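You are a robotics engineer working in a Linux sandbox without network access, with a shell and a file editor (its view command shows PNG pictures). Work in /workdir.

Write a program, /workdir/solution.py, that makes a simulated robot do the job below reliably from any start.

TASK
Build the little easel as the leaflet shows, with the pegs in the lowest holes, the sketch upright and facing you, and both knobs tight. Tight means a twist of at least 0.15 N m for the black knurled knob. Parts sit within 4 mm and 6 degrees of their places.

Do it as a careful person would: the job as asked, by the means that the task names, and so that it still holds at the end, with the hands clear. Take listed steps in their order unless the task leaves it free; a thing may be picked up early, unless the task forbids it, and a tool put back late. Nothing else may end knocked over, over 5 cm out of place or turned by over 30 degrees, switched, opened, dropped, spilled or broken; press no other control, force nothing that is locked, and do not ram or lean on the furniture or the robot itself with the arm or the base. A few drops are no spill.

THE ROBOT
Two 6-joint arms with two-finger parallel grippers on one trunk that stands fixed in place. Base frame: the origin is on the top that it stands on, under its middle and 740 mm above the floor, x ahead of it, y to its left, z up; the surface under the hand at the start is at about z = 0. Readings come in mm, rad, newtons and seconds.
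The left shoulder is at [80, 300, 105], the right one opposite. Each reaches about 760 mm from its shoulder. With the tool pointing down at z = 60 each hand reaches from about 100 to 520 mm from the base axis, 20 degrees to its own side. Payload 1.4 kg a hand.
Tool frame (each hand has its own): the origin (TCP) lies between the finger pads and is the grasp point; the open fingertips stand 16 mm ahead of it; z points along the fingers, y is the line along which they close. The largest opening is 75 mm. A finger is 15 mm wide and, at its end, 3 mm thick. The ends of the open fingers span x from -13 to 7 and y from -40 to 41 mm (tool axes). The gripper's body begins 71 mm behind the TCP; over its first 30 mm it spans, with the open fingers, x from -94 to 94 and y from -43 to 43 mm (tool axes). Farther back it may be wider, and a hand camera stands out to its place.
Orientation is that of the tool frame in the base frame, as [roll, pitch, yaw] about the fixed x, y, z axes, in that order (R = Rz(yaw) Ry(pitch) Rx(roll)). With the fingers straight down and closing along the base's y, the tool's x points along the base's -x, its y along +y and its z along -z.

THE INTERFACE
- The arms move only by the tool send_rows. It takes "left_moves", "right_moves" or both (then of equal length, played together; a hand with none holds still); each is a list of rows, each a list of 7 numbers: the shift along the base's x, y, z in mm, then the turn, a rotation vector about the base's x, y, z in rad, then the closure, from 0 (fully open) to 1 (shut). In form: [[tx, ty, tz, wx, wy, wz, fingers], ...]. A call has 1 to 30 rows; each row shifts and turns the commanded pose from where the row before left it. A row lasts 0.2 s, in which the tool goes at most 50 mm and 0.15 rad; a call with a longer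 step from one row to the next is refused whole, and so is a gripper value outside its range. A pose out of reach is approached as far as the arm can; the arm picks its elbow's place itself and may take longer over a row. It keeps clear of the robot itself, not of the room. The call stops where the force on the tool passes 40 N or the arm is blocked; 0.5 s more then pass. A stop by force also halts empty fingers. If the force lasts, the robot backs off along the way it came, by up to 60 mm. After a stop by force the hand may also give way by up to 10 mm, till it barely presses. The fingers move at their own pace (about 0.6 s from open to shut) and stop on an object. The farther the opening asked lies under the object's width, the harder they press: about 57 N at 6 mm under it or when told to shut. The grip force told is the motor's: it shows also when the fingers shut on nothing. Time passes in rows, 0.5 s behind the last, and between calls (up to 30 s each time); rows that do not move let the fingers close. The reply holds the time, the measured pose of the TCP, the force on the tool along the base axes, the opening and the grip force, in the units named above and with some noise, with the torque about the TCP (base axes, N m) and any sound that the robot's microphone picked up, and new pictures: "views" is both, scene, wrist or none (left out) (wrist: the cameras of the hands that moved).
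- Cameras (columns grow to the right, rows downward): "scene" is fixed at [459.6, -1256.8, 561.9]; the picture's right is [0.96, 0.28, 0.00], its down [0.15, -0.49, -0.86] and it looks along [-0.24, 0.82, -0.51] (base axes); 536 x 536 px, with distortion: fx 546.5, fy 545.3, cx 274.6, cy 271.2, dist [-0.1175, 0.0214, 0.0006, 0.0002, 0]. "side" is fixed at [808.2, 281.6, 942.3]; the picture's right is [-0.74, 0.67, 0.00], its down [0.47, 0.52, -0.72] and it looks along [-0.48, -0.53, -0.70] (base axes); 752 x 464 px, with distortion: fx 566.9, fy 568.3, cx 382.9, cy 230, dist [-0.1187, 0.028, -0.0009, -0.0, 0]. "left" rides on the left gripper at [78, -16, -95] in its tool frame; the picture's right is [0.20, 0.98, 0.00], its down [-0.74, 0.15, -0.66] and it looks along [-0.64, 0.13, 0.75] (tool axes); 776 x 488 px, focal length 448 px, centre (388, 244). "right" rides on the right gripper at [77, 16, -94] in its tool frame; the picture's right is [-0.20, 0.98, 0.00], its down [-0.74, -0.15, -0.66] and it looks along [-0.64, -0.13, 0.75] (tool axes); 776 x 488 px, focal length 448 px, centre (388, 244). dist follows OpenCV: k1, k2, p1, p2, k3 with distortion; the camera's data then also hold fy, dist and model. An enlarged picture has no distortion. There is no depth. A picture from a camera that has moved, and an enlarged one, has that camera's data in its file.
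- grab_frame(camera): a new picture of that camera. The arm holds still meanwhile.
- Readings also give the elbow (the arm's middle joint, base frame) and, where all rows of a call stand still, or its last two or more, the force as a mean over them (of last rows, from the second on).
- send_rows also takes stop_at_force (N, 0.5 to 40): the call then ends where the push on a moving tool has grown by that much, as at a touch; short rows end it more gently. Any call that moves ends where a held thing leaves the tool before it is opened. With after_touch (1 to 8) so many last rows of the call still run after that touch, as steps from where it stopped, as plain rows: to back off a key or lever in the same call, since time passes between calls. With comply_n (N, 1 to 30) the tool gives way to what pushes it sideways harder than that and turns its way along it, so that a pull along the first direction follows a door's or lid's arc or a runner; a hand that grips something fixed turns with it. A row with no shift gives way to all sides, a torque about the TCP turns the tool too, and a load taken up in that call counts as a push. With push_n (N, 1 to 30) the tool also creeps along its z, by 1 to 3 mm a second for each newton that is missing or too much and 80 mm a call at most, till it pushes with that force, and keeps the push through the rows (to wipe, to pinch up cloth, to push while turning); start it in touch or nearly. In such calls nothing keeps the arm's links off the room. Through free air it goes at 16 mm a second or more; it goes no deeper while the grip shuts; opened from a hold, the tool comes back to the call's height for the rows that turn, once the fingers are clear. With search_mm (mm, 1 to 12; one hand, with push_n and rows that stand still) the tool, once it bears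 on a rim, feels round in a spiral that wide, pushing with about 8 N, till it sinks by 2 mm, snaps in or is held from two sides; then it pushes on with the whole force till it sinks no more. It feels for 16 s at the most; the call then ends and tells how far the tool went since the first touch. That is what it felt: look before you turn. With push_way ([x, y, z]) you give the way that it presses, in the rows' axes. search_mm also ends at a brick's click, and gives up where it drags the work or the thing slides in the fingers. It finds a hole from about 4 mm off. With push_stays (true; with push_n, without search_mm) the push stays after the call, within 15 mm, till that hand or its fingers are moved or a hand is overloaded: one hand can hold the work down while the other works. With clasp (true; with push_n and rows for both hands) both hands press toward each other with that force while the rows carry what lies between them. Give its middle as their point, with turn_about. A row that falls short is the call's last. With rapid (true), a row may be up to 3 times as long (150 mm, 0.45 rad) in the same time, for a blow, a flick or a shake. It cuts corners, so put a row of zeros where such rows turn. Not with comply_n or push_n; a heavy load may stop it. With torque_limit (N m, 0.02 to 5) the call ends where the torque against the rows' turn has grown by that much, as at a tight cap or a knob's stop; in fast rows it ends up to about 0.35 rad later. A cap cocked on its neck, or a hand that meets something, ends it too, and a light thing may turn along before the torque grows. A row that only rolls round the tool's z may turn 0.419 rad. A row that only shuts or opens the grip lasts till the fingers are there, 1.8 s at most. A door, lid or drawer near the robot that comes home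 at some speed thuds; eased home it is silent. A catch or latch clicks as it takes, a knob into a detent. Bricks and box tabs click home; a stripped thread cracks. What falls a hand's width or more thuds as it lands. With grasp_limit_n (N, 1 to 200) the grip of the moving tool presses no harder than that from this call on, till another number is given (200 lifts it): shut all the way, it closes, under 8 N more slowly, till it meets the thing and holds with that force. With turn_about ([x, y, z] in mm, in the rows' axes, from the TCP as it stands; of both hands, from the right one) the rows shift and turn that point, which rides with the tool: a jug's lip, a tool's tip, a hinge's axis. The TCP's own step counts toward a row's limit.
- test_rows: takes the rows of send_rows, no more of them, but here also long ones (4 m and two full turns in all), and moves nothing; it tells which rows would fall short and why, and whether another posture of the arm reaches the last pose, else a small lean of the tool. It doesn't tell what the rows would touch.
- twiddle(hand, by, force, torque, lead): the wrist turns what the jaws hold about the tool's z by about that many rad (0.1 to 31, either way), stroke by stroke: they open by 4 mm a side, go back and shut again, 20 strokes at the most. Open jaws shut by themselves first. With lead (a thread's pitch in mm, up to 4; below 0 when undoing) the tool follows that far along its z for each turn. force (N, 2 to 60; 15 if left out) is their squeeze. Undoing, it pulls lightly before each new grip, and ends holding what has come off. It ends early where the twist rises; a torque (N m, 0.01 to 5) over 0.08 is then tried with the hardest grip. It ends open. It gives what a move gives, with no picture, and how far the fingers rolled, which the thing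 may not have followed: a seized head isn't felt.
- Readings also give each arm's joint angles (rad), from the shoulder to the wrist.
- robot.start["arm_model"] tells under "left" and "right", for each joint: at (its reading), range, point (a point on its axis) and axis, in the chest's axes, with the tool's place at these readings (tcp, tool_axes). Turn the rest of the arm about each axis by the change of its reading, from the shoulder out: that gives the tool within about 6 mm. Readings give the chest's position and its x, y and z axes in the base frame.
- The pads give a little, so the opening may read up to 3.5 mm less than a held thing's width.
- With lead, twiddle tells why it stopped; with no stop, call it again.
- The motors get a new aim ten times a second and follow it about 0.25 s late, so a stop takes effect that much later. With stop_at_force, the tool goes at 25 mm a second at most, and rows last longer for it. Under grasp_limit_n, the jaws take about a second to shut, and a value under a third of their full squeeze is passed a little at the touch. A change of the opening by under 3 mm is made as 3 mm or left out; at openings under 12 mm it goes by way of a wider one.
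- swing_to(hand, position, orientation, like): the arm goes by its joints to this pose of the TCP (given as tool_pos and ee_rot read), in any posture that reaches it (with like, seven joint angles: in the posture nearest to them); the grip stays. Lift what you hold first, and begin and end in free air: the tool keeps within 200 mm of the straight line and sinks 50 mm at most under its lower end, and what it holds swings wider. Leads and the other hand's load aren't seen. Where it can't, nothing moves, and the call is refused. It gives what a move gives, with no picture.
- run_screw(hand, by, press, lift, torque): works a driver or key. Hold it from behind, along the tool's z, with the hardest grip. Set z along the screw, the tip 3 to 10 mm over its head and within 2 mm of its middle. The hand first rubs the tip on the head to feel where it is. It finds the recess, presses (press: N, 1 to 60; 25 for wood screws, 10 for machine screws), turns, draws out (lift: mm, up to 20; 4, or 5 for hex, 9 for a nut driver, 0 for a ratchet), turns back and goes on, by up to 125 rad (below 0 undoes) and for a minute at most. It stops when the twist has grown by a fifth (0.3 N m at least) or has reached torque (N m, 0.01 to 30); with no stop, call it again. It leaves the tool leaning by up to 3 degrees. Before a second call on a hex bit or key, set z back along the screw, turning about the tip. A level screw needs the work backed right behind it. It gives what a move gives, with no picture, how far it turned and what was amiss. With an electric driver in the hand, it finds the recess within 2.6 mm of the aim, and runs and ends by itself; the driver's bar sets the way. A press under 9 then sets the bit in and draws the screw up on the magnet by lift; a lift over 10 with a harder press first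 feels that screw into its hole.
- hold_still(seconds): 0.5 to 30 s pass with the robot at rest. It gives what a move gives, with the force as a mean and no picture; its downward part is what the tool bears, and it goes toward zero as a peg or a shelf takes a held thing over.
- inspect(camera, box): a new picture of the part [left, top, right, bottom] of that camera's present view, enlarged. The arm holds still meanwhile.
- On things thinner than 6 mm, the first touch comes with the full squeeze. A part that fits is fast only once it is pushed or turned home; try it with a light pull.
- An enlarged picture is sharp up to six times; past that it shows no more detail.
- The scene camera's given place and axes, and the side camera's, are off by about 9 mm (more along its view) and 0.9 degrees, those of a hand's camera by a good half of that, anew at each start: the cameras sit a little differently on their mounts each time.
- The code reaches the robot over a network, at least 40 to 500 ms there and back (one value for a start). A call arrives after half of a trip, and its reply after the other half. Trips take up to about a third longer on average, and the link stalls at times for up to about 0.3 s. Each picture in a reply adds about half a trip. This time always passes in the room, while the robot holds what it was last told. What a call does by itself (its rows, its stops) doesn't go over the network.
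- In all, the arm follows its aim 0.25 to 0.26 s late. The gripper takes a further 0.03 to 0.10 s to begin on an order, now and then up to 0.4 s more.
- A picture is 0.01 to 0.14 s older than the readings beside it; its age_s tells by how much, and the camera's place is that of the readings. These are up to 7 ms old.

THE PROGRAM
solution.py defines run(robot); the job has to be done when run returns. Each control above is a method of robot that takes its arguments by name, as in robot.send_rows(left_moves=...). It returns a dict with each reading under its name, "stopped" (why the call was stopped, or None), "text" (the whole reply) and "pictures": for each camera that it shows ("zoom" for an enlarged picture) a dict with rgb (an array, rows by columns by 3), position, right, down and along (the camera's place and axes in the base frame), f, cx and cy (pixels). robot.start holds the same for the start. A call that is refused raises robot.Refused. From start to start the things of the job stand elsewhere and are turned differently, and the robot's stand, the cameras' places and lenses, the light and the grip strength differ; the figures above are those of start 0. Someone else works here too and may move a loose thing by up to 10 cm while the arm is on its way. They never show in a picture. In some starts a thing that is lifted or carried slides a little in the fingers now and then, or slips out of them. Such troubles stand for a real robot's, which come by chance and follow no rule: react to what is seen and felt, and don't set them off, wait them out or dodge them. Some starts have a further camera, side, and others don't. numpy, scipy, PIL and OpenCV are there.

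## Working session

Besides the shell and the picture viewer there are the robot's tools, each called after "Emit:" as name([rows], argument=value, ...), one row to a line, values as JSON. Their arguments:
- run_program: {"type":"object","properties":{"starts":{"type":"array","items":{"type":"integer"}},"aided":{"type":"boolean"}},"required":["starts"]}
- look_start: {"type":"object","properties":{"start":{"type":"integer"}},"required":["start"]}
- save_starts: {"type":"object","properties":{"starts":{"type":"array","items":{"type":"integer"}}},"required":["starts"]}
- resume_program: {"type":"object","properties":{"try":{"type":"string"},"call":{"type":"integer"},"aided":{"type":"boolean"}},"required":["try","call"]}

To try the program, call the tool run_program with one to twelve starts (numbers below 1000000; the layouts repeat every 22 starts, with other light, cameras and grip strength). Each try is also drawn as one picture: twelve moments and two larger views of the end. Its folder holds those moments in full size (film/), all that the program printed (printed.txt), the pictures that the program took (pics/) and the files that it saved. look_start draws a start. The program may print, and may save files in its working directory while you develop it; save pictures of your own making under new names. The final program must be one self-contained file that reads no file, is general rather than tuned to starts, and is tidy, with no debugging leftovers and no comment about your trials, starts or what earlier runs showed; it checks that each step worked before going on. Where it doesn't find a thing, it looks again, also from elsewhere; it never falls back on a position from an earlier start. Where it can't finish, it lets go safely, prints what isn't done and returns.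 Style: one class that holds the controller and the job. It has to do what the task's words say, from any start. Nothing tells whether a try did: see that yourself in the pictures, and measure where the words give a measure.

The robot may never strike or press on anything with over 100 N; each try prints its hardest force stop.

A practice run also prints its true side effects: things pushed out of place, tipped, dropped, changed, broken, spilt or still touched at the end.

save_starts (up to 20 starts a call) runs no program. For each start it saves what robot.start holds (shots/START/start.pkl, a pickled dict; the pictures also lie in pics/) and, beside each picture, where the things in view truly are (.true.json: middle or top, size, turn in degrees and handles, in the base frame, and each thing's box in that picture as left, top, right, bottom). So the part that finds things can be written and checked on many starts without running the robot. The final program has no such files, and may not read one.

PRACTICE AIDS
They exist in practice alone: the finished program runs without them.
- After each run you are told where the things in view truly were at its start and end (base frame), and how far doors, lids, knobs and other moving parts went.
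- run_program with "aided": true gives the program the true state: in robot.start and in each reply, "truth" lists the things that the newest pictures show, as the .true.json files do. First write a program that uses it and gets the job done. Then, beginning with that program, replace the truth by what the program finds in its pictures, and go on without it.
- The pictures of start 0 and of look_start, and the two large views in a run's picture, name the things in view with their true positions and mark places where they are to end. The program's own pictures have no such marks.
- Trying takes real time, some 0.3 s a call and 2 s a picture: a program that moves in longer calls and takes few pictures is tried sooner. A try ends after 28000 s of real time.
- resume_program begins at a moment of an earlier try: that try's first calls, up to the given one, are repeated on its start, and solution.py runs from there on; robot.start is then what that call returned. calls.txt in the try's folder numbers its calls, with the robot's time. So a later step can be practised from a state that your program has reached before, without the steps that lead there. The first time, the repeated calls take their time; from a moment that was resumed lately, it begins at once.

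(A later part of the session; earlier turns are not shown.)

```bash
cd /workdir && sed -n 290,548p core.py
```

```text
    def find(self, view, name):
        """Seeks a thing anywhere on the table in a view: by its colour, by its plain body, and then its way round.

        A sighting that leaves doubt is noted as the place where to look next."""
        before = self.cover.copy(), dict(self.local), dict(self.parent)
        names = self.load(name)
        for T, flip, shown in list(self.glance(view, name, LYING if kind(name) == "upright" else np.eye(4))):
            self.lay(name, T, 80, 30)
            found = self.match(view, names, SHAPES[kind(name)]["body"], np.linalg.inv(room_doubt(name, T, [5, 5, 30], [20, 20, 3])))
            self.log("   body", name, round(found["share"], 2), found["pieces"])
            if found["share"] > 0.6:
                self.accept(view, name, found)
                shares = []
                for _ in range(2):
                    self.attach(name, None, flip)
                    shares.append(self.match(view, names)["share"])
                self.log("   ways", np.round(shares, 2), round(shown, 2))
                if (max(shares) > 0.9 - self.lenience and shown > WHOLE.get(kind(name), 0.85) - self.lenience
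                        and (np.ptp(shares) > 0.08 or kind(name) in ("trough", "rail", "knob"))):
                    self.attach(name, None, flip if shares[0] > shares[1] else np.eye(4))
                    return self.study(view, [name]).get(name, 0) > SEEN
                if max(shares) > 0.72 and self.lost[name] is None:
                    self.lost[name] = self.outline(name).mean(0)
            self.cover, self.local, self.parent = before[0].copy(), dict(before[1]), dict(before[2])
        return False

    def boards(self, view):
        """For each heading, the likeliest pose in a view of a light, printed board of the leaflet's size, with a score."""
        blank = cv2.morphologyEx(view["rgb"], cv2.MORPH_CLOSE, np.ones((7, 7), np.uint8))
        paper = likeness(tints(blank), TINTS["leaflet"]).clip(0) * ~self.hidden(view, "leaflet")
        ink = (cv2.blur(paper * (view["rgb"].sum(2) < 0.75 * blank.sum(2)), (21, 21)) / 0.05).clip(0, 1)
        shade = np.pad(paper * (1 + ink), 1)
        across, up = np.linspace(-0.96, 0.96, 9), (0.03, 0.3, 0.6, 0.97)
        u, v = np.array([*product(across, up), *product(across, (-0.03, 1.03)), *product((-1.05, 1.05), up)]).T
        points = np.c_[96.5 - 151.5 * v, 210 * u, 265 * v.clip(0)]
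        inside = (np.abs(u) < 1) & (np.abs(v - 0.5) < 0.5)
        weights = inside / inside.sum() - ~inside / (~inside).sum()
        holder, places = self.pose("holder"), np.mgrid[TABLE[0]:0:10, -900:0:10, 0:1].reshape(3, -1).T
        for yaw in range(-45, 46, 3):
            seen = apply(inv(self.pose(view["camera"])) @ holder, places[:, None] + apply(turn(Z, yaw), points))
            column, row = (pixels(view, seen) + 1.5).clip(0, np.subtract(shade.shape[::-1], 1)).astype(int).T
            scores = weights @ shade[row, column]
            yield scores.max(), holder @ flat(*places[scores.argmax(), :2], yaw), view

    def find_leaflet(self):
        """Seeks the leaflet, which the arm has to keep clear of, with every camera."""
        guesses = [guess for camera in self.fixed + ["right"] for guess in self.boards(self.picture(camera))]
        before = self.cover.copy(), dict(self.local)
        for score, T, view in sorted(guesses, key=lambda guess: -guess[0])[:8]:
            self.lay("leaflet", T, 20, 4)
            found = self.match(view, ["leaflet"])
            self.log("   leaflet", view["camera"], T[:2, 3], round(score, 2), round(found["share"], 2))
            if score > 0.6 and found["share"] > 0.85:
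                self.lost.pop("leaflet", None)
                return self.accept(view, "leaflet", found)
        self.cover, self.local = before

    def see_fingers(self, view):
        found = self.match(view, ["hand"], finger_outline(self.width))
        if found["share"] > 0.7:
            self.accept(view, "hand", found)

    # ------------------------------------------------------------ keeping clear

    def obstacles(self, skip=(), placed=None):
        """What the arm must keep clear of: (solids, lowest corner, highest corner) in the room's frame."""
        poses = {name: self.pose(name) for name in PARTS if not self.rides(name, "hand")} | (placed or {})
        bodies = [(moved(SHAPES[kind(name)]["solids"], T), apply(T, WIRES[kind(name)]))
                  for name, T in poses.items() if name not in skip]
        bodies += [([hull(points)], points) for points in [*ROBOT, apply(self.pose("holder"), WALL)]]
        return [(solids, points.min(0), points.max(0)) for solids, points in bodies]

    def slack(self, q):
        """How far in degrees the joints, and their readings, are from the nearest limit."""
        zero = self.local["zero"]
        return np.degrees(np.minimum(q - LIMITS[0] - zero.clip(0), LIMITS[1] - q + zero.clip(None, 0)).min(-1))

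    def clearance(self, q, obstacles, width, carried=np.zeros((0, 3)), far=40.0):
        """For each set of joint angles, how near the arm and what it carries come to anything, in mm."""
        F, read = chain(np.stack([np.atleast_2d(q), np.atleast_2d(q) - self.local["zero"]]))
        clouds = [(link, points + Y * side * width / 2) for link, side, _, points in ARM] + [(6, carried)]
        cloud = np.concatenate([points @ F[:, link, :3, :3].transpose(0, 2, 1) + F[:, link, None, :3, 3]
                                for link, points in clouds], axis=1)
        room = np.minimum(cloud[..., 2], far)
        x, y, z = np.ascontiguousarray(cloud.reshape(-1, 3).T)
        for solids, low, high in obstacles:
            near = np.flatnonzero(np.abs(y - (low[1] + high[1]) / 2) < (high[1] - low[1]) / 2 + far)
            for values, i in ((z, 2), (x, 0)):
                near = near[np.abs(values[near] - (low[i] + high[i]) / 2) < (high[i] - low[i]) / 2 + far]
            for planes in solids if len(near) else ():
                distance = (planes[:, :3] @ cloud.reshape(-1, 3)[near].T - planes[:, 3:]).max(0)
                room.flat[near] = np.minimum(room.flat[near], distance)
        return np.minimum(room.min(1), self_room(read, width, carried))

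    def strain(self, poses, obstacles=None, width=0.0, cost=0.0):
        """A cost for each row of tool poses, which grows near joint limits and obstacles; inf where one is impossible."""
        q = joints(poses)
        free = self.slack(q).min(-1)
        cost = cost + np.where(free > 2.5, 0.12 * np.clip(14 - free, 0, None), np.inf)
        if obstacles is not None:
            room = np.full(len(cost), 12.0)
            for angles, opening in zip(q.transpose(1, 0, 2), np.broadcast_to(width, q.shape[1])):
                index = np.flatnonzero(np.isfinite(cost) & (room > 1.5))
                for part in np.array_split(index, len(index) // 60 + 1) if len(index) else ():
                    room[part] = np.minimum(room[part], self.clearance(angles[part], obstacles, opening, far=12.0))
            cost = cost + np.where(room > 1.5, 5 / room.clip(1), np.inf)
        return cost

    def carried(self):
        return np.concatenate([np.zeros((0, 3))] + [apply(self.relation("hand", name)[0], WIRES[kind(name)])
                                                    for name in self.load()])

    def route(self, goal, margin):
        """Joint angles that lead to the goal's and keep clear of everything."""
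        obstacles, carried = self.obstacles(), self.carried()
        width = max(self.width, 75 * (1 - self.closure))
        ends = np.array([self.angles(), goal])
        room = self.clearance(ends, obstacles, width, carried)
        lever = np.array([420, 400, 330, 230, 180, 110])

        def spare(q):
            away = np.linalg.norm((q[:, None] - ends) * lever, axis=2)
            needed = np.minimum(margin, (np.minimum(room - 1.5, 0.75 * room) + 0.12 * away).min(1))
            return self.clearance(q, obstacles, width, carried) - needed

        def extend(a, b):
            """How far toward b the way from a is free."""
            q = np.linspace(a, b, int(np.linalg.norm((b - a) * lever) / 16) + 2)
            for first in range(1, len(q), 12):
                blocked = np.flatnonzero(spare(q[first:first + 12]) < 0)
                if len(blocked):
                    return q[max(first + blocked[0] - 2, 0)]
            return b

        T = chain(ends)[:, 6]
        targets = [joints(shift(z=up) @ T[end] @ shift(z=-back)) for up, back in ((40, 0), (0, 45), (70, 45)) for end in (0, 1)]
        trees, path = [[[ends[0]]], [[ends[1]]]], list(ends) if (extend(*ends) == goal).all() else None
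        for attempt in range(0 if path else 700):
            margin = max(margin - 0.1 * (attempt > 80), 10)
            lift = self.random.normal(size=6) * [0.5, 0.7, 0.7, 1, 0.7, 1] - [0, 0.7, 0.7, 0.7, 0, 0]
            target = ends[0] + self.random.uniform() * (goal - ends[0]) + min(0.2 + attempt / 100, 0.8) * lift
            target = np.clip(targets[attempt] if attempt < len(targets) else target, LIMITS[0] + 0.1, LIMITS[1] - 0.1)
            for tree in (trees[attempt % 2], trees[1 - attempt % 2]):
                branch = min(tree, key=lambda branch: np.linalg.norm((branch[-1] - target) * lever))
                target = extend(branch[-1], target)
                tree.append(branch + [target])
            if (trees[0][-1][-1] == trees[1][-1][-1]).all():
                path = trees[0][-1] + trees[1][-1][-2::-1]
                break
        if not path:
            raise Setback("the arm finds no free way")
        for attempt in range(30 if len(path) > 2 else 0):
            length = np.r_[0, np.linalg.norm(np.diff(path, axis=0) * lever, axis=1).cumsum()]
            places = length[np.sort(self.random.choice(len(path), 2, False))] if attempt % 3 else np.sort(self.random.uniform(0, length[-1], 2))
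            a, b = np.array([np.interp(places, length, column) for column in np.transpose(path)]).T
            if np.linalg.norm((b - a) * lever) < np.ptp(places) - 8 and (extend(a, b) == b).all():
                path = [q for q, at in zip(path, length) if at < places[0]] + [a, b] + [q for q, at in zip(path, length) if at > places[1]]
        return path

    def viewpoint(self, points, toward, skip):
        """A pose of the tool from which its camera sees these points well, from about that direction."""
        count, middle = 3500, (points.min(0) + points.max(0)) / 2
        distance = 150 + 0.6 * np.ptp(points, axis=0).max()
        back = 0.45 * self.random.normal(size=(count, 3))
        back += np.where(np.arange(count)[:, None] % 3, unit(toward), 0.6 * unit(STAND - middle) + Z)
        back /= np.linalg.norm(back, axis=1)[:, None]
        right = cross(self.random.normal(size=(count, 3)), back)
        right /= np.linalg.norm(right, axis=1)[:, None]
        C = np.tile(np.eye(4), (count, 1, 1))
        stretch = np.exp(self.random.uniform(-0.16, 0.65, count))
        C[:, :3] = np.stack([right, cross(right, back), -back, middle + back * distance * stretch[:, None]], axis=2)
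        C = C @ turn(X, -9)
        q = joints(C @ inv(self.local["right"]))
        cost = (np.abs(q - self.angles()) @ [1.5, 1, 1, 0.7, 0.7, 0.5] * 0.12 + 2.5 * (1 - back @ unit(toward))
                + 0.8 * np.abs(np.log(stretch)) + np.where(self.slack(q) > 6, 0, np.inf))
        best, order = [], np.argsort(cost)[:np.isfinite(cost).sum()]
        for part in np.array_split(order, len(order) // 40 + 1):
            if len(best) < 24 and len(part):
                room = self.clearance(q[part], self.obstacles(), self.width, self.carried())
                cost[part] += 0.1 * (40 - room)
                best += list(part[room > 18])
        if not best:
            raise Setback("the hand finds no place to look from")
        screens = [planes for solids, _, _ in self.obstacles(skip) for planes in solids]
        hidden = [behind(points[::len(points) // 60 + 1], C[i, :3, 3], screens, 1.0).mean() for i in best]
        return chain(q[best[np.argmin(cost[best] + 2 * np.array(hidden))]])[6]

    # ------------------------------------------------------------ moving
    # self.aim is what the tool's pose would read if nothing held the arm back.

    def as_read(self, T):
        """What the tool's pose reads when it truly is this one, or as near as the joints allow."""
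        q = joints(T)
        return chain(np.clip(q - self.bend(q), LIMITS[0] + 0.01, LIMITS[1] - 0.01))[6]

    def send(self, poses, pace, rest=1, **options):
        """Moves the aim through these poses, by no more than the pace in mm a row; tells why it was stopped."""
        rows, before = [], self.reading
        for pose in poses:
            step = np.r_[pose[:3, 3] - self.aim[:3, 3], rotvec(pose @ inv(self.aim))]
            count = int(max(np.linalg.norm(step[:3]) / pace, np.linalg.norm(step[3:]) / min(0.14, pace / 150))) + 1
            rows += [[*map(float, step / count), self.closure]] * count
            self.aim = pose
        rows += [[0.0] * 6 + [self.closure]] * rest
        for first in range(0, len(rows), 30):
            reply = self.note(self.robot.send_rows(right_moves=rows[first:first + 30], **options))
            if reply["stopped"] or "out of reach" in reply["text"]:
                self.aim = self.reading
                break
        self.shake(before)
        return reply["stopped"]

    def travel(self, T, margin=22.0):
        """Goes to a pose by a free way."""
        nodes = self.route(joints(T), margin)
        q = np.concatenate([np.linspace(a, b, 10) for a, b in zip(nodes, nodes[1:])])
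        F = chain(q)[:, 6]
        length = np.r_[0, np.cumsum([max(np.multiply(gap(A, B), (1, 6))) for A, B in zip(F, F[1:])])]
        share = np.linspace(0, 1, int(length[-1] / (26 if self.load() else 36)) + 3)[1:]
        places = length[-1] * (share - np.sin(2 * np.pi * share) / 14)
        poses = [self.as_read(T) for T in chain(np.array([np.interp(places, length, column) for column in q.T]).T)[:, 6]]
        self.aim = self.reading
        stopped = self.send(poses, 48)
        if stopped or gap(self.reading, poses[-1])[0] > 30:
            raise Setback(f"the arm did not get there: {stopped or 'it is out of reach'}")

    def follow(self, poses, pace=15.0, **options):
        """Aims through these poses, whatever the tool may touch."""
        return self.send([self.as_read(T) for T in poses], pace, **options)

    def go(self, T, pace=15.0):
        """Goes straight to a pose from where the tool hangs free."""
        self.aim = self.reading
        self.follow([T], pace)

    def settle(self, T, within, tries=2, point=(0, 0, 0)):
        """Corrects till a point of the tool is where it would be in this pose."""
        for _ in range(tries):
            now = self.pose("hand")
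            if np.linalg.norm(apply(now, point) - apply(T, point)) < within and gap(now, T)[1] < within:
                break
            self.go(between(now, T, 0.75))
        self.aim = self.reading

    def relax(self):
        """Takes the aim back to where the tool is held, so that it does not spring away when it lets go."""
        if gap(self.aim, self.reading)[0] > 1.5:
            self.send([self.reading], 8, rest=0)

    def spread_to(self, width):
        """Sets the opening in mm that the fingers take during the next move."""
        self.closure = float(np.clip(1 - width / 75, 0, 1))

    def grip(self, width, force=200):
        """Opens or shuts to a width in mm, with no more than a force in N."""
        self.spread_to(width)
        self.send([], 1, grasp_limit_n=force)
        return self.width
```

```bash
cd /workdir && cat things.py arm.py
```

```text
from collections import namedtuple
from arm import *

# ---------------------------------------------------------------- the kit
# Each part has its origin under its middle or between its holes, x to the easel's front and z up;
# a brace has it under its tall side, and a peg at its tip, with z toward its head.

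POSTS = (-60, 60)


def bar(x0, x1, half, height, hole):
    holes = [opening(hole(y), 2, z, facing) for y in POSTS for z, facing in ((height, 1), (0, -1))]
    return shape(box(x0, x1, -half, half, 0, height), *holes)


def front(body):
    return body | {"edges": [edge for edge in body["edges"] if max(edge[2][0], edge[3][0]) > 0.5]}


def square(half):
    return lambda y: rectangle(-half, half, y - half, y + half)


SHAPES = {
    "plinth": shape(box(-70, 83, -100, 100, 2, 28), opening(rectangle(37.8, 74, -76, 76), 2, 28, 1, 0),
                    *[opening(square(9.2)(y), 2, 28, 1, skip=(3,)) for y in POSTS],
                    *[opening(rectangle(-60.5, -9.2, y - 4.3, y + 4.3), 2, 28, 1, skip=(1,)) for y in POSTS]),
    "trough": shape(prism([(-17, -72), (-14, -75), (14, -75), (17, -72), (17, 72), (14, 75), (-14, 75), (-17, 72)],
                          2, 0, 16)),
    "upright": shape(box(-9, 9, -9, 9, 0, 210), rod(0, 0, 3, 210, 231.5, (False, False)), rod(0, 0, 2.2, 231.5, 234, (False, True)),
                     *[opening(circle(0, z, 4.15, 8), 0, 9 * f, f) for z in (65.5, 110.5, 155.5) for f in (1, -1)]),
    "brace": shape(prism([(0, 0), (0, 46), (-14, 46), (-50, 14), (-50, 0)], 1, -4, 4)),
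    "peg": shape(rod(0, 0, 2.55, 0, 1.7, (True, False)), rod(0, 0, 4, 1.7, 30.9, (False, False)),
                 rod(0, 0, 9, 30.9, 53.5, (True, False)), rod(0, 0, 7.45, 53.5, 55, (False, True))),
    "ledge": shape(bar(-16, 35, 95, 24, square(9.6)), opening(rectangle(15.5, 22.5, -66, 66), 2, 24, 1)),
    "sketch": shape(box(-3, 3, -65, 65, 0, 100)),
    "clamp": bar(-16, 32, 85, 20, square(10)),
    "rail": bar(-13, 13, 85, 14, lambda y: circle(0, y, 4.2, 8)),
    "knob": shape(rod(0, 0, 14.8, 4.1, 16), rod(0, 0, 6.8, 0, 4.1, (True, False)), opening(circle(0, 0, 3.1, 8), 2, 16, 1)),
    "holder": shape(box(-15, 95, -85, 85, 0, 20)),
    "leaflet": shape(front(prism([(96.5, 0), (-55, 265), (-96.5, 0)], 1, -210, 210))),
}
WIRES = {name: wire(model) for name, model in SHAPES.items()}
STOWED = {"sketch": shift(0, 0, 6), "brace 1": shift(85, -65, 8), "brace 2": shift(85, -20, 8),
          "peg 1": shift(65, 22, 3), "peg 2": shift(65, 66, 3)}
LYING = shift(117, 0, 9) @ turn(Y, -90)
PARTS = ["holder", "plinth", "leaflet", "ledge", "clamp", "upright 1", "upright 2", "rail", "trough", "knob 1", "knob 2",
         *STOWED]
# Warmth and lightness, each from and to, counted from the table's.
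TINTS = dict.fromkeys(SHAPES, (0.55, 3, -0.35, 3)) | {
    "clamp": (0.5, 3, -3, 0.25), "peg": (0.5, 3, -3, 3), "trough": (0.1, 0.55, -0.35, 3), "knob": (0.1, 0.6, -3, -0.05),
    "holder": (0.22, 0.75, -0.3, 3), "leaflet": (0.2, 3, -0.2, 3), "table": (-3, 0.17, -3, 3)}
TABLE = (-425, 320)  # from the wall to the front edge, along the holder's x
WALL = corners(TABLE[0] - 200, TABLE[0], -1500, 900, 0, 900)
UNSEEN = shift(z=-1e5)
WHOLE = {"plinth": 0.4, "holder": 0.6, "upright": 0.97}  # how much of a thing tells it from others
SEEN = 0.55  # the share of a thing's edges that a picture has to show


def kind(name):
    return name.split()[0]


def room_doubt(name, T, mm, degrees):
    """The covariance of a part's pose T, from deviations along the room's axes and about the part's middle."""
    A = adjoint(inv(T) @ frame(apply(T, WIRES[kind(name)]).mean(0))) * spread(mm, degrees)
    return A @ A.T


def grasp(point, down, across, lean):
    """The tool's pose on a part. A lean above 0 lifts the camera, one below 0 lowers it."""
    z = rot(np.radians(lean) * across) @ down
    return frame(point, np.c_[cross(across, z), across, z])


def tipped(point, down, across, lean):
    """A grasp that has the fingertips' deepest corner level with this point, and their middle over it."""
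    return grasp(point - down * 5.7 * abs(np.sin(np.radians(lean))), down, across, lean) @ shift(1, 0, -16)


def alike(name):
    """The turns that do not change a part's shape."""
    count = {"trough": 2, "upright": 2, "rail": 2, "peg": 24, "knob": 24}.get(kind(name), 1)
    return np.array([turn(Z, 360 * i / count) for i in range(count)])


WAYS = (1, -1)
WIDTHS = {"plinth": 35.7, "trough": 34, "upright": 18, "brace": 8, "peg": 18, "ledge": 51, "sketch": 6, "clamp": 48,
          "rail": 26, "knob": 30}
# Grasps as (cost, the tool's pose on the part).
GRASPS = {
    "trough": [(abs(y) / 30 + abs(lean) / 30, tipped((0, y, 9), -Z, X, lean)) for y in (0, -20, 20) for lean in (0, -10, 10, -20)],
    "upright": [((z - 50) / 40 + abs(lean + 30) / 25, tipped(z * Z + 5.5 * down, down, cross(down, Z), lean))
                for z in (50, 65, 80, 100) for down in (X, Y) for lean in (-36, -30, -24, -16, -8, 0)],
    "brace": [(abs(x + 17) / 10 + abs(z - 16) / 10, tipped((x, 0, z), -Z, way * Y, lean))
              for x in (-13, -17, -21) for z in (16, 20) for way in WAYS for lean in range(-56, 30, 4)],
    "peg": [(abs(lean) / 60, tipped((0, lean / 14, 36), -Z, X, lean))
            for lean in (-45, -40, -35, -25, -15, 0, 15, 25, 35, 40, 45)],
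    "sketch": [(abs(y) / 60 + abs(lean) / 90, tipped((0, y, 74), -Z, way * X, lean))
               for y in range(-45, 46, 15) for way in WAYS for lean in range(-50, 31, 10)],
    "knob": [(abs(lean + 39) / 10, tipped((0, lean / 14, 5), -Z, X, lean)) for lean in (-39, -33, -27)],
}
for name, x, z in (("ledge", 9.5, 5), ("clamp", 8, 4), ("rail", 0, 3)):
    GRASPS[name] = [(abs(y) / 25 + abs(lean) / 40, tipped((x, y, z), -Z, way * X, lean))
                    for y in (0, -10, 10, -20, 20) for way in WAYS for lean in range(-45, 15, 5)]
GRASPS["ledge"] += [(y / 20 - 3, tipped((9.5, way * y, z), -Z, way * X, lean))
                    for y in (76, 80, 84) for z in (3, 6) for way in WAYS for lean in (-44, -47, -50)]
TWISTS = [tipped((0, lean / 14, 5), -Z, X, lean) for lean in (-36, -42, -48, -55, -62)]
# Grasps by which the growing easel is slid over the table: the width held, the spare opening, the grasps.
HANDLES = {
    "plinth": (35.7, 4.5, [(abs(lean + 10) / 20, tipped((-28, side * 82.2, 21), -Z, way * Y, lean))
                           for side in WAYS for way in WAYS for lean in (0, -10, -20)]),
    "upright": (18, 14, [(z / 40 + abs(lean - 25) / 25, tipped(z * Z + 8 * down, down, cross(Z, down), lean))
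                         for z, lean in ((75, 20), (75, 28), (75, 34), (90, 28), (90, 38), (100, 45), (112, 48))
                         for down in (Y, X, -X)]),
}
# Pushes that swivel the finished easel clockwise: the point, the way, and the point about which it then turns.
SHOVES = [((83, -82, 14), -X, (6, 88, 0)), ((66, 100, 14), -Y, (-114, 0, 0)),
          ((-70, 82, 14), X, (6, -88, 0)), ((-54, -100, 14), Y, (126, 0, 0))]
SEATS = {"trough": shift(55.7, 0, 23), "ledge": shift(z=78), "sketch": shift(19, 0, 87), "clamp": shift(z=178),
         "rail": shift(z=214.5)}
for number, y in enumerate(POSTS, 1):
    SEATS |= {f"upright {number}": shift(0, y, 4), f"brace {number}": shift(-9.5, y, 16),
              f"peg {number}": shift(-21, y, 69.5) @ turn(Y, 90), f"knob {number}": shift(0, y, 235)}
HOSTS = dict.fromkeys(SEATS, "plinth") | {"peg 1": "upright 1", "peg 2": "upright 2", "sketch": "ledge",
                                          "knob 1": "rail", "knob 2": "rail"}
BARS = {"ledge": (12, 0.4), "clamp": (10, 0.7), "rail": (7, 0.8)}  # their holes' middle height and play
# How far, in mm and degrees, a touch may shift a part in its seat.
LOOSENESS = {"upright": (0.7, 2), "ledge": ([3, 3, 4], 2), "clamp": ([7, 7, 4], 2), "rail": ([8, 8, 1], [1, 2, 2]),
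             "sketch": ([0.7, 2, 3], [1, 4, 1]), "knob": ([1, 1, 0.5], 1)}
THREAD = 6.5  # how far a knob goes down from where it first rests on its stud, by 1 mm a turn
ORDER = ["trough", "upright 1", "upright 2", "brace 1", "brace 2", "peg 1", "peg 2", "ledge", "sketch", "clamp", "rail",
         "knob 2", "knob 1"]
KNOBS = ORDER[-2:]
# The parts that are fitted with the easel's front at one angle to the arm.
STAGES = [(ORDER[:1], 0), (ORDER[1:5], -66), (ORDER[5:], -108)]

# A part goes in with one corner ahead, slides till that corner bears, and then is set straight.
# entry: its height over the seat at the first touch; clear: how much higher it has to come in;
# corner: the leading one; tilt: about x and y; dip: how far the corner then sinks; slide: from where to where;
# stroke: how far it is pushed between two looks; rise: how much later a second hole meets its post;
# sides: the signs of x that may lead.
Lead = namedtuple("Lead", "entry clear corner tilt dip slide stroke rise sides", defaults=(0, WAYS))
LEADS = {"trough": Lead(5, 0, (17, 75), (1.2, 6), 3, (-2, 2), 10),
         "upright": Lead(24, 0, (9, 9), (4, 4), 1.3, (-1.8, 2), 20, 0, (1,)),
         "brace": Lead(12, 0, (0, 4), (8, 1.5), 1.2, (-2.2, 1.5), 12, 0, (1,)),
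         "peg": Lead(30, 0, (2, 2), (3, 3), 0.8, (-1, 1.2), 13),
         "ledge": Lead(136, 24, (9, 69), (4, 4), 1.3, (1.8, -6), 45, 8.4),
         "sketch": Lead(15, 0, (3, 65), (1.5, 8), 0.9, (-1.8, 1.8), 10, 0, (1,)),
         "clamp": Lead(36, 24, (9, 69), (4, 4), 1.3, (1.5, -6), 20, 8.4),
         "rail": Lead(24, 0, (2, 62), (2.5, 5), 0.5, (1, -5), 20, 5.2),
         "knob": Lead(3, 0, (2, 2), (0, 0), 1, (-1.5, 1.5), 6)}


def depth_of(lead):
    """How far a part is led in before it is pushed home."""
    return min(lead.entry, lead.rise + min(8, lead.stroke / 2))


def lead_in(name, sides):
    """How a part finds its way in: poses seen from its seat, each with how far it is pressed on, and at which point."""
    lead = LEADS[kind(name)]
    (start, end), steps = lead.slide, []
    corner = np.r_[np.multiply(sides, lead.corner), 0]
    for level, point in ((0, corner), (lead.rise, corner * [1, -1, 1]))[:1 + (lead.rise > 0)]:
        touch = -level - lead.dip
        steps += [(start, 4 - level, 1, 0, point), (start, touch, 1, 0, point), (start, touch, 1, 2, point),
                  (end, touch, 1, 2.5, point), (end, touch - 1.5, 1, 2, point)]
    deep = depth_of(lead)
    steps += [(end / 2, 1 - deep, 0, 1.5, point), (0, -deep, 0, 1.5 * (deep == lead.entry), point)]
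    tilt = np.radians([-sides[1] * lead.tilt[0], sides[0] * lead.tilt[1], 0])
    return [(shift(*np.multiply(sides, aside), lead.entry + height) @ about(corner, frame(R=rot(share * tilt))), depth, point)
            for aside, height, share, depth, point in steps]
from geo import *

# ---------------------------------------------------------------- the right arm, which does the whole job

STAND = np.array([60.0, -300.0, 0.0])
LINKS = np.array([[0, 0, 0], [20, 0, 105], [0, 0, 264], [-60, 0, 245], [0, 0, 73.9], [0, 0, 0]])
AXES = [2, 1, 1, 1, 0, 2]
REACH = np.array([44, 0, 167.0])
LIMITS = np.array([[-2.0, -1.536, 0.45, -1.536, -1.536, -2.059], [2.0, 2.059, 3.054, 1.536, 1.536, 2.059]])
FLEX = np.radians([0, 0.04, 0.06, 0.55, 0.4, 0.4])
PLAY = np.radians([0.25, 0.22, 0.25, 0.3, 0.3, 0.35])
GIVE = 1 / np.array([350, 350, 350, 35, 35, 35])
MOUNT = twist([77.8, 16.1, -95.3, -0.5154, -0.6321, 1.6896])


def spin(axis, angles):
    """Turns about x, y or z (0, 1, 2) by an array of angles in rad."""
    T = np.tile(np.eye(4), np.shape(angles) + (1, 1))
    i, j = (axis + 1) % 3, (axis + 2) % 3
    T[..., i, i] = T[..., j, j] = np.cos(angles)
    T[..., j, i] = np.sin(angles)
    T[..., i, j] = -np.sin(angles)
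    return T


def chain(q):
    """The frames of the six links and of the tool, for one or many sets of joint angles."""
    T, frames = frame(STAND), []
    for i, (link, axis) in enumerate(zip(LINKS, AXES)):
        T = T @ frame(link) @ spin(axis, q[..., i])
        frames.append(T)
    return np.stack(frames + [T @ frame(REACH)], axis=-3)


def joints(T):
    """The joint angles for one or many poses of the tool; a pose out of reach gives a straight elbow."""
    wrist = T[..., :3, 3] - T[..., :3, :3] @ REACH - STAND
    pan = np.arctan2(wrist[..., 1], wrist[..., 0])
    R = spin(2, -pan) @ T
    pitch = np.arctan2(R[..., 0, 2], R[..., 2, 2]) % (2 * np.pi)
    out = np.hypot(wrist[..., 0], wrist[..., 1]) - LINKS[1, 0] - LINKS[4, 2] * np.sin(pitch)
    up = wrist[..., 2] - LINKS[1, 2] - LINKS[4, 2] * np.cos(pitch)
    upper, fore = np.linalg.norm(LINKS[2:4], axis=1)
    bend = np.arccos(np.clip((out ** 2 + up ** 2 - upper ** 2 - fore ** 2) / (2 * upper * fore), -1, 1))
    shoulder = np.arctan2(out, up) - np.arctan2(fore * np.sin(bend), upper + fore * np.cos(bend))
    elbow = bend - np.arctan2(LINKS[3, 0], LINKS[3, 2])
    return np.stack([pan, shoulder, elbow, pitch - shoulder - elbow, -np.arcsin(np.clip(R[..., 1, 2], -1, 1)),
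                     np.arctan2(R[..., 1, 0], R[..., 1, 1])], axis=-1)


def burden(q):
    """The torque in N m that the arm's own weight puts on each joint, roughly."""
    F = chain(q)
    at = F[:, :3, 3]
    masses = [((at[1] + at[2]) / 2, 1.2, 2), ((at[2] + at[3]) / 2, 0.9, 3), ((at[3] + at[4]) / 2, 0.45, 4),
              (apply(F[5], [0, 0, 36]), 0.35, 5), (apply(F[6], [-38, 0, -85]), 0.7, 6)]
    axes = F[np.arange(6), :3, AXES]
    return sum(np.where(np.arange(6) < count, (cross(place - at[:6], -Z) * axes).sum(1), 0) * kg * 0.00981
               for place, kg, count in masses)


def pressing(T, point, way, depth):
    """The aim that makes the soft arm, with its tool at T, push a point of the room straight along a way."""
    q = joints(T)
    F = chain(q)[:6]
    lever = cross(F[np.arange(6), :3, AXES], point - F[:, :3, 3]) @ way
    return chain(q + depth * GIVE * lever / (GIVE @ lever ** 2))[6]


def self_room(F, width, carried):
    """For sets of frames, how far the hand and its load are from too near the arm's own stand and upper link."""
    fingers = [[x, side * (y + width / 2), z, radius] for side in (1, -1)
               for x, y, z, radius in ((-10, 8, -59, 62), (-77, 6, -59, 62), (-2, 2, 2, 49))]
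    balls = np.r_[[[83, 18, -115, 55], [-40, 0, -156, 70]], fingers, np.insert(carried[::5], 3, 32, axis=1)]
    at = balls[:, :3] @ F[:, 6, :3, :3].transpose(0, 2, 1) + F[:, 6, None, :3, 3]
    along = (at - F[:, 1, None, :3, 3]) @ F[:, 1, :3, :3]
    stand = np.linalg.norm((np.abs(at - STAND) - [8, 77, 46]).clip(0), axis=2)
    upper = np.linalg.norm(along - along.clip(0, [0, 0, 264]), axis=2) - 15
    return (np.minimum(stand, upper) - balls[:, 3]).min(1)


def arm_pieces():
    """Convex pieces of the arm: the link that carries each, the way it goes as the fingers open, planes, points."""
    tip = np.r_[corners(-7, 4.5, 0, 3.3, 16, 16), corners(-31, 5, 0, 8, -11, -11)]
    root = np.r_[corners(-31, 5, 0, 8, -11, -11), corners(-62, 5, 1, 22, -45, -45), corners(-93, 5, 3, 22, -55, -71)]
    camera = apply(MOUNT, corners(-12, 12, -12, 12, -27, -1))
    stalk = np.r_[corners(-12, -12, -7, 7, -116, -101), apply(MOUNT, corners(-7, 7, -7, 7, -21, -7))]
    pieces = [(6, 0, camera, 10), (6, 0, stalk, 11), (6, 0, corners(-94, 10, -43, 43, -101, -71), 14),
              (6, 0, corners(-77, -11, -33, 33, -200, -101), 22), (3, 0, corners(-76, 34, -36, 36, -36, 106), 24),
              (2, 0, corners(-85, -5, -32, 32, 0, 235), 30), (1, 0, corners(-38, 38, -42, 42, 0, 305), 38)]
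    pieces += [(6, side, part * [1, side, 1], pitch) for part, pitch in ((tip, 6), (root, 11)) for side in (1, -1)]
    return [(link, side, hull(part), skin(np.unique(part, axis=0), pitch)) for link, side, part, pitch in pieces]


def finger_outline(width):
    """The outline of the two fingers as the hand's camera sees it, in the tool's frame."""
    edges = []
    for side in (1, -1):
        points = [[4.5, 0, 16], [-6.8, 0, 16], [-52.7, 2.6, -35], [4.5, 3.3, 16], [4.7, 8, -11.3], [5, 21.9, -45]]
        tip, heel, slope, outer, kink, root = (points + Y * width / 2) * [1, side, 1]
        edges += [(heel, slope, X, X, side * Y), (outer, kink, X, X, -side * Y), (kink, root, X, X, -side * Y),
                  (tip, outer, X, X, -Z)]
    return shape({"edges": edges})


ARM = arm_pieces()
# Joint angles at which the hand's camera overlooks the table, stretch by stretch.
SURVEY = np.radians([[20, -19, 73, 80, -20, 105], [-10, -10, 83, 80, -50, 105], [-35, -19, 73, 80, -20, 105],
                     [-50, -10, 83, 80, -40, 105], [-77, -19, 73, 80, -28, 100]])
ROBOT = [corners(-50, 50, -50, 50, 0, 900), corners(0, 500, 250, 350, 0, 450)]
```

```bash
cd /workdir && cat geo.py
```

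```text
import cv2
import numpy as np
from scipy.spatial import ConvexHull
from scipy.spatial.transform import Rotation

X, Y, Z = np.eye(3)


# ---------------------------------------------------------------- rigid motions (4 x 4, mm)

def unit(v):
    return np.asarray(v, float) / np.linalg.norm(v)


def cross(a, b):
    return a[..., [1, 2, 0]] * b[..., [2, 0, 1]] - a[..., [2, 0, 1]] * b[..., [1, 2, 0]]


def rot(vector):
    return cv2.Rodrigues(np.array(vector, float))[0]


def rotvec(R):
    return Rotation.from_matrix(R[:3, :3]).as_rotvec()


def frame(p=(0, 0, 0), R=None):
    T = np.eye(4)
    T[:3, 3] = p
    if R is not None:
        T[:3, :3] = R
    return T


def shift(x=0.0, y=0.0, z=0.0):
    return frame((x, y, z))


def turn(axis, degrees):
    return frame(R=rot(np.asarray(axis, float) * np.radians(degrees)))


def flat(x, y, yaw):
    return shift(x, y) @ turn(Z, yaw)


def about(point, T):
    """The motion T, made about this point instead of the origin."""
    return frame(point) @ T @ frame(-np.array(point, float))


def inv(T):
    return frame(-T[:3, :3].T @ T[:3, 3], T[:3, :3].T)


def apply(T, points):
    return np.asarray(points, float) @ T[:3, :3].T + T[:3, 3]


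def twist(d):
    return frame(d[:3], rot(d[3:]))


def untwist(T):
    return np.r_[T[:3, 3], rotvec(T)]


def adjoint(T):
    """Carries a small change of pose (shift, turn) from the frame T into the frame in which T is given."""
    R = T[:3, :3]
    return np.block([[R, np.cross(np.eye(3), T[:3, 3]) @ R], [0 * R, R]])


def between(A, B, share):
    return A @ twist(share * untwist(inv(A) @ B))


def heading(T):
    return np.degrees(np.arctan2(T[1, 0], T[0, 0]))


def wrap(degrees, period=360.0):
    return (degrees + period / 2) % period - period / 2


def gap(A, B):
    """Distance in mm and angle in degrees between two poses."""
    return np.linalg.norm(A[:3, 3] - B[:3, 3]), np.degrees(np.linalg.norm(rotvec(inv(A) @ B)))


def spread(mm, degrees):
    """Standard deviations of a pose along and about its own axes."""
    return np.r_[np.broadcast_to(mm, 3), np.radians(np.broadcast_to(degrees, 3))]


# ---------------------------------------------------------------- shapes
# A shape is a dict of "edges" (rows: end, end, the two faces' normals, the darker side or zeros),
# "rods" (base, axis, radius, length), "solids" (convex, rows: normal and distance) and its plain "body".

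def shape(*pieces):
    whole = {key: [item for piece in pieces for item in piece.get(key, [])] for key in ("edges", "rods", "solids")}
    return whole | {"body": pieces[0].get("body", {"rods": [], "solids": []} | pieces[0])}


def placed(model, T):
    R = T[:3, :3]
    return {"edges": [np.r_[apply(T, edge[:2]), edge[2:] @ R.T] for edge in map(np.array, model["edges"])],
            "rods": [(apply(T, base), R @ axis, *size) for base, axis, *size in model["rods"]],
            "solids": moved(model["solids"], T)}


def prism(outline, axis, low, high):
    """A convex outline, given in the two other axes, drawn out along an axis."""
    way = np.eye(3)[axis]
    ring = np.insert(np.array(outline, float), axis, 0.0, axis=1)
    after = np.roll(ring, -1, axis=0)
    normals = np.array([unit(cross(b - a, way)) for a, b in zip(ring, after)])
    normals *= np.sign(normals[0] @ (ring[0] - ring.mean(0)))
    edges = []
    for a, b, n, before in zip(ring, after, normals, np.roll(normals, 1, axis=0)):
        edges += [(a + low * way, b + low * way, n, -way, 0 * n), (a + high * way, b + high * way, n, way, 0 * n),
                  (a + low * way, a + high * way, n, before, 0 * n)]
    planes = [[*n, n @ a] for a, n in zip(ring, normals)] + [[*way, high], [*-way, -low]]
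    return {"edges": edges, "solids": [np.array(planes)]}


def rectangle(u0, u1, v0, v1):
    return [(u0, v0), (u1, v0), (u1, v1), (u0, v1)]


def circle(u, v, radius, corners=12):
    angles = np.arange(corners) * 2 * np.pi / corners
    radius *= 1 + (np.pi / corners) ** 2 / 3
    return list(zip(u + radius * np.cos(angles), v + radius * np.sin(angles)))


def box(x0, x1, y0, y1, z0, z1):
    return prism(rectangle(x0, x1, y0, y1), 2, z0, z1)


def opening(outline, axis, level, facing, dark=1.0, skip=()):
    """The rim of a hole in the face that lies at this level and looks along or against the axis."""
    normal = np.eye(3)[axis] * facing
    ring = np.insert(np.array(outline, float), axis, level, axis=1)
    edges = []
    for i, (a, b) in enumerate(zip(ring, np.roll(ring, -1, axis=0))):
        inward = unit(cross(b - a, normal))
        if i not in skip:
            edges.append((a, b, normal, normal, dark * inward * np.sign(inward @ (ring.mean(0) - a))))
    return {"edges": edges}


def rod(u, v, radius, low, high, ends=(True, True)):
    """A cylinder along z."""
    body = prism(circle(u, v, radius, 16), 2, low, high)
    rims = [e for i, e in enumerate(body["edges"]) if i % 3 < 2 and ends[i % 3]]
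    return {"edges": rims, "solids": body["solids"], "rods": [(np.array([u, v, low]), Z, radius, high - low)]}


def corners(x0, x1, y0, y1, z0, z1):
    return np.array([[x, y, z] for x in (x0, x1) for y in (y0, y1) for z in (z0, z1)], float)


def hull(points):
    planes = ConvexHull(points).equations
    return np.unique(np.c_[planes[:, :-1], -planes[:, -1]].round(5), axis=0)


def skin(corners, spacing):
    """Points spread over the surface of the corners' convex hull."""
    points = []
    for triangle in corners[ConvexHull(corners).simplices]:
        count = int(np.ptp(triangle, axis=0).max() / spacing * 3) + 1
        i, j = np.triu_indices(count + 1)
        points.append(np.c_[i, j - i, count - j] / count @ triangle)
    points = np.concatenate(points)
    return np.r_[corners, points[np.unique(np.round(points / spacing), axis=0, return_index=True)[1]]]


def wire(model, spacing=8.0):
    """Points along a shape's edges."""
    lines = [edge[:2] for edge in model["edges"]] + [(a, a + axis * length) for a, axis, _, length in model["rods"]]
    points = np.concatenate([np.linspace(a, b, int(np.linalg.norm(b - a) / spacing) + 2) for a, b in lines])
    return points[np.unique(np.round(points / 3), axis=0, return_index=True)[1]]


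def moved(solids, T):
    return [np.c_[s[:, :3] @ T[:3, :3].T, s[:, 3] + s[:, :3] @ T[:3, :3].T @ T[:3, 3]] for s in solids]


# ---------------------------------------------------------------- pictures

def camera_pose(picture):
    axes = np.array([picture["right"], picture["down"], picture["along"]], float).T
    return frame(picture["position"], Rotation.from_matrix(axes).as_matrix())


def make_view(picture):
    """An undistorted picture with its lens and the channels in which edges are sought."""
    rgb = np.ascontiguousarray(picture["rgb"])
    f, centre = picture["f"], np.array([picture["cx"], picture["cy"]], float) - 0.5
    if picture.get("dist") is not None and np.any(picture["dist"]):
        given = np.array([[f, 0, centre[0]], [0, picture.get("fy", f), centre[1]], [0, 0, 1]])
        wanted = np.array([[f, 0, centre[0]], [0, f, centre[1]], [0, 0, 1]])
        rgb = cv2.undistort(rgb, given, np.array(picture["dist"], float), None, wanted)
    soft = cv2.GaussianBlur(rgb.astype(np.float32), (0, 0), 0.7)
    red, green, blue = np.moveaxis(np.sqrt(soft / np.percentile(soft[::4, ::4, 1], 90) + 0.05), 2, 0)
    channels = np.dstack([(red + green + blue) / 3, 1.2 * (red - blue)]).astype(np.float32)
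    grain = np.median(np.linalg.norm(channels[::3, 2:] - channels[::3, :-2], axis=2)) / 2
    return {"rgb": rgb, "channels": channels, "grain": 0.005 + 1.5 * grain, "f": f, "centre": centre,
            "pose": camera_pose(picture)}


def pixels(view, points):
    """Where points, given in the camera's frame, show in its picture."""
    return points[..., :2] / np.maximum(points[..., 2:], 1.0) * view["f"] + view["centre"]


def in_picture(view, uv, margin=0):
    height, width = view["rgb"].shape[:2]
    return (uv >= margin).all(-1) & (uv[..., 0] < width - 1 - margin) & (uv[..., 1] < height - 1 - margin)


def behind(points, eye, solids, inset):
    """Which points lie behind one of the convex solids, seen from the eye."""
    covered = np.zeros(len(points), bool)
    for planes in solids:
        room = planes[:, 3] - inset - planes[:, :3] @ eye
        rate = (points - eye) @ planes[:, :3].T
        at = room / np.where(np.abs(rate) < 1e-9, 1e-9, rate)
        covered |= np.where(rate < 0, at, 0).max(1) < np.where(rate >= 0, at, 1).min(1).clip(None, 1)
    return covered


def visible_pieces(view, model, T, others=(), size=12.0):
    """Short pieces of the model's edges that the picture should show: middle, half span, darker side."""
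    eye = inv(T)[:3, 3]
    edges = np.array(model["edges"]).reshape(-1, 5, 3)
    sight = eye - (edges[:, 0] + edges[:, 1]) / 2
    sight /= np.linalg.norm(sight, axis=1)[:, None]
    edges = list(edges[np.maximum((sight * edges[:, 2]).sum(1), (sight * edges[:, 3]).sum(1)) > 0.08])
    for base, axis, radius, length in model["rods"]:
        out = eye - base - axis * ((eye - base) @ axis)
        ratio = min(radius / np.linalg.norm(out), 1.0)
        for side in (-1, 1):
            a = base + radius * (ratio * unit(out) + side * np.sqrt(1 - ratio ** 2) * cross(axis, unit(out)))
            edges.append(np.array([a, a + axis * length, 0 * a, 0 * a, 0 * a]))
    if not edges:
        return np.zeros((3, 0, 3))
    edges = np.array(edges)
    ends = pixels(view, apply(T, edges[:, :2]))
    lengths = np.linalg.norm(ends[:, 0] - ends[:, 1], axis=1)
    counts = np.where(lengths < 1.5, 0, np.clip(np.round(lengths / size), 1, 60)).astype(int)
    index = np.repeat(np.arange(len(edges)), counts)
    share = (np.arange(len(index)) - np.repeat(np.cumsum(counts) - counts, counts) + 0.5) / counts[index]
    span = (edges[:, 1] - edges[:, 0])[index]
    middle = edges[index, 0] + span * share[:, None]
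    seen = apply(T, middle)
    uv = pixels(view, seen)
    keep = (seen[:, 2] > 15) & in_picture(view, uv, 3) & ~behind(middle, eye, model["solids"], 0.5)
    keep[keep] = ~behind(seen[keep], np.zeros(3), others, -0.7)
    return middle[keep], (span / counts[index, None] / 2)[keep], edges[index, 4][keep]


def edge_profiles(view, T, pieces, reach):
    """How much of an edge there is across each piece, and how the piece moves across itself with the pose.

    Both go by steps of a pixel, or in a close-up of a quarter of a millimetre, since the shapes are no truer."""
    middle, half, dark = pieces
    seen = apply(T, middle)
    uv = pixels(view, seen)
    along = (pixels(view, apply(T, middle + half)) - pixels(view, apply(T, middle - half))) / 2
    normal = along[:, ::-1] * [1, -1] / np.linalg.norm(along, axis=1)[:, None]
    steps, stride = np.arange(-reach - 1, reach + 2), np.maximum(0.25 * view["f"] / seen[:, 2:], 1)
    grid = (uv[:, None, None] + along[:, None, None] * np.linspace(-0.7, 0.7, 5)[None, :, None, None]
            + (stride * normal)[:, None, None] * steps[None, None, :, None]).astype(np.float32)
    samples = cv2.remap(view["channels"], grid.reshape(-1, len(steps), 2), None, cv2.INTER_LINEAR,
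                        borderMode=cv2.BORDER_REPLICATE).reshape(len(uv), 5, len(steps), 2).mean(1)
    slope = (samples[:, 2:] - samples[:, :-2]) / 2
    strength = np.linalg.norm(slope, axis=2)
    darker = np.sign(((pixels(view, apply(T, middle + dark * 0.1)) - uv) * normal).sum(1).round(6))
    strength[slope[:, :, 0] * darker[:, None] > 0] *= 0.25
    pull = view["f"] / seen[:, 2:] / stride * np.c_[normal, -(normal * seen[:, :2]).sum(1) / seen[:, 2]] @ T[:3, :3]
    return strength, np.c_[pull, cross(middle, pull)]


def edge_peaks(view, strength, most=8):
    """Offsets in pixels and weights (0 to 1) of the clearest edges in each profile."""
    left, mid, right = strength[:, :-2], strength[:, 1:-1], strength[:, 2:]
    height = np.where((mid > left) & (mid >= right), mid, 0.0)
    order = np.argsort(-height, axis=1)[:, :most]
    left, mid, right, height = (np.take_along_axis(a, order, 1) for a in (left, mid, right, height))
    fine = np.clip(0.5 * (left - right) / np.minimum(left - 2 * mid + right, -1e-9), -0.5, 0.5)
    weight = height ** 4 / (height ** 4 + view["grain"] ** 4) * (0.5 + 0.5 * height / (height + 0.04))
    return order + 1 + fine - (strength.shape[1] - 1) / 2, weight


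def align(offsets, weights, J, root, start, tolerance, rounds):
    """Pulls many guesses of a pose's change (in units of root) onto the nearest edges; gives them with scores."""
    A = J @ root
    outer = (A[:, :, None] * A[:, None, :]).reshape(len(A), -1)
    guesses = start
    for width in np.geomspace(tolerance[0], tolerance[1], rounds):
        miss = offsets[None] - (guesses @ A.T)[:, :, None]
        like = weights[None] * np.exp(-0.5 * (miss / width) ** 2)
        total = like.sum(2) + 0.1
        trust = like.sum(2) / total * (like * weights[None]).sum(2) / total / (3 * width ** 2)
        aim = (like * offsets[None]).sum(2) / (like.sum(2) + 1e-12)
        H = (trust @ outer).reshape(-1, A.shape[1], A.shape[1]) + np.eye(A.shape[1])
        guesses = np.linalg.solve(H, ((trust * aim) @ A)[:, :, None])[:, :, 0]
    like = (weights[None] * np.exp(-0.5 * ((offsets[None] - (guesses @ A.T)[:, :, None]) / 1.2) ** 2)).max(2)
    return guesses, like, trust


def search(view, model, T, others, root, change, random):
    """The likeliest change of the pose T within the doubt (root of its covariance), sought around the given one."""
    pose = T @ twist(change)
    pieces = visible_pieces(view, model, pose, others, 18.0)
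    if len(pieces[0]) < 5:
        return change
    sway = np.linalg.norm(edge_profiles(view, pose, pieces, 1)[1] @ root, axis=1)
    reach = int(np.clip(3.3 * np.percentile(sway, 90), 6, 90))
    strength, J = edge_profiles(view, pose, pieces, reach)
    offsets, weights = edge_peaks(view, strength)
    width, A = max(reach / 14, 1.5), J @ root
    cells = np.arange(-reach, reach + 1)
    table = (weights[:, :, None] * np.exp(-0.5 * ((offsets[:, :, None] - cells) / width) ** 2)).max(1)
    here = np.linalg.solve(root, change)
    guesses = np.r_[[here], random.normal(size=(3000, 6)) * random.uniform(0.3, 1.5, (3000, 1))]
    if change.any():
        loose = np.linalg.cholesky(np.linalg.inv(A.T @ A / (3 * len(A) * width ** 2) + np.eye(6)))
        guesses[1:] = here + 1.5 * guesses[1:] @ loose.T
    for jitter in (0.35, 0.15, 0.0):
        at = np.clip(np.round((guesses - here) @ A.T).astype(int) + reach, 0, 2 * reach)
        guesses = guesses[np.argsort(0.4 * (guesses ** 2).sum(1) - table[np.arange(len(A)), at].sum(1))[:50]]
        if jitter:
            guesses = np.r_[guesses, np.repeat(guesses, 25, axis=0) + jitter * random.normal(size=(1250, 6))]
    guesses, like, _ = align(offsets + (J @ change)[:, None], weights, J, root, np.r_[guesses, [here]], (width, 1.0), 7)
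    best = root @ guesses[np.argmax(like.sum(1) - 0.4 * (guesses ** 2).sum(1))]
    return untwist(inv(T) @ pose @ twist(best - change))


def fit(view, model, T, doubt, others=()):
    """The model's pose in the camera's frame, from a guess and its doubt (deviations or a covariance).

    Gives the pose, what the picture alone tells about it (the inverse of a covariance), the share
    of the expected edges that were found, and how many pieces were expected."""
    cover = np.diag(doubt ** 2) if np.ndim(doubt) == 1 else doubt
    root = np.linalg.cholesky(cover + 1e-12 * np.eye(6))
    random = np.random.default_rng(0)
    change = np.zeros(6)
    for _ in range(2):
        change = search(view, model, T, others, root, change, random)
    for widths in ((2.5, 1.0), (1.2, 0.7)):
        pose = T @ twist(change)
        pieces = visible_pieces(view, model, pose, others)
        if len(pieces[0]) < 5:
            return {"pose": T, "share": 0.0, "pieces": 0, "odds": 0.0}
        strength, J = edge_profiles(view, pose, pieces, 7)
        offsets, weights = edge_peaks(view, strength, 3)
        start = np.linalg.solve(root, change)[None]
        guesses, like, trust = align(offsets + (J @ change)[:, None], weights, J, root, start, widths, 5)
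        change = untwist(inv(T) @ pose @ twist(root @ guesses[0] - change))
    return {"pose": T @ twist(change), "info": (J.T * trust[0]) @ J, "pull": np.linalg.solve(root.T, guesses[0]),
            "share": float((like[0] > 0.25).mean()), "pieces": len(J), "odds": float(np.linalg.norm(guesses[0]))}


def tints(rgb):
    """Each pixel's warmth and lightness, counted from the table's, which is the bluest thing in view."""
    logs = np.log(cv2.GaussianBlur(rgb.astype(np.float32), (0, 0), 1.0) + 6)
    tint = np.dstack([logs[..., 0] - logs[..., 2], logs.mean(2)])
    lit = tint[::3, ::3][rgb[::3, ::3].max(2) > 25]
    return tint - np.median(lit[lit[:, 0] < np.percentile(lit[:, 0], 5) + 0.12], axis=0)


def likeness(tint, bounds):
    """From -1 to 1, how well each tint keeps within the bounds."""
    warmth, lightness = np.moveaxis(tint, 2, 0)
    return np.min([(warmth - bounds[0]) / 0.06, (bounds[1] - warmth) / 0.06,
                   (lightness - bounds[2]) / 0.15, (bounds[3] - lightness) / 0.15], axis=0).clip(-1, 1)


def footprints(inside, around, places, outline, headings, cell):
    """How well a convex outline fits at these cells of two maps, at its best heading, and that heading."""
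    sides, reach = hull(outline), int(np.linalg.norm(outline, axis=1).max() / cell) + 5
    spots = np.random.default_rng(0).uniform(-reach * cell, reach * cell, (6000, 2))
    beyond = (spots @ sides[:, :2].T - sides[:, 2]).max(1)
    probes = spots[(beyond < -2) & (beyond > -40)][:70], spots[(beyond > 3) & (beyond < 12)][:110]
    maps, stride = [np.pad(values, reach).ravel() for values in (inside, around)], [inside.shape[1] + 2 * reach, 1]
    index = (places + reach) @ stride
    scores = [sum(values[index[:, None] + np.round(points @ turn(Z, -degrees)[:2, :2] / cell).astype(int) @ stride].mean(1) / 2
                  for values, points in zip(maps, probes)) for degrees in headings]
    return np.max(scores, axis=0), headings[np.argmax(scores, axis=0)]
```

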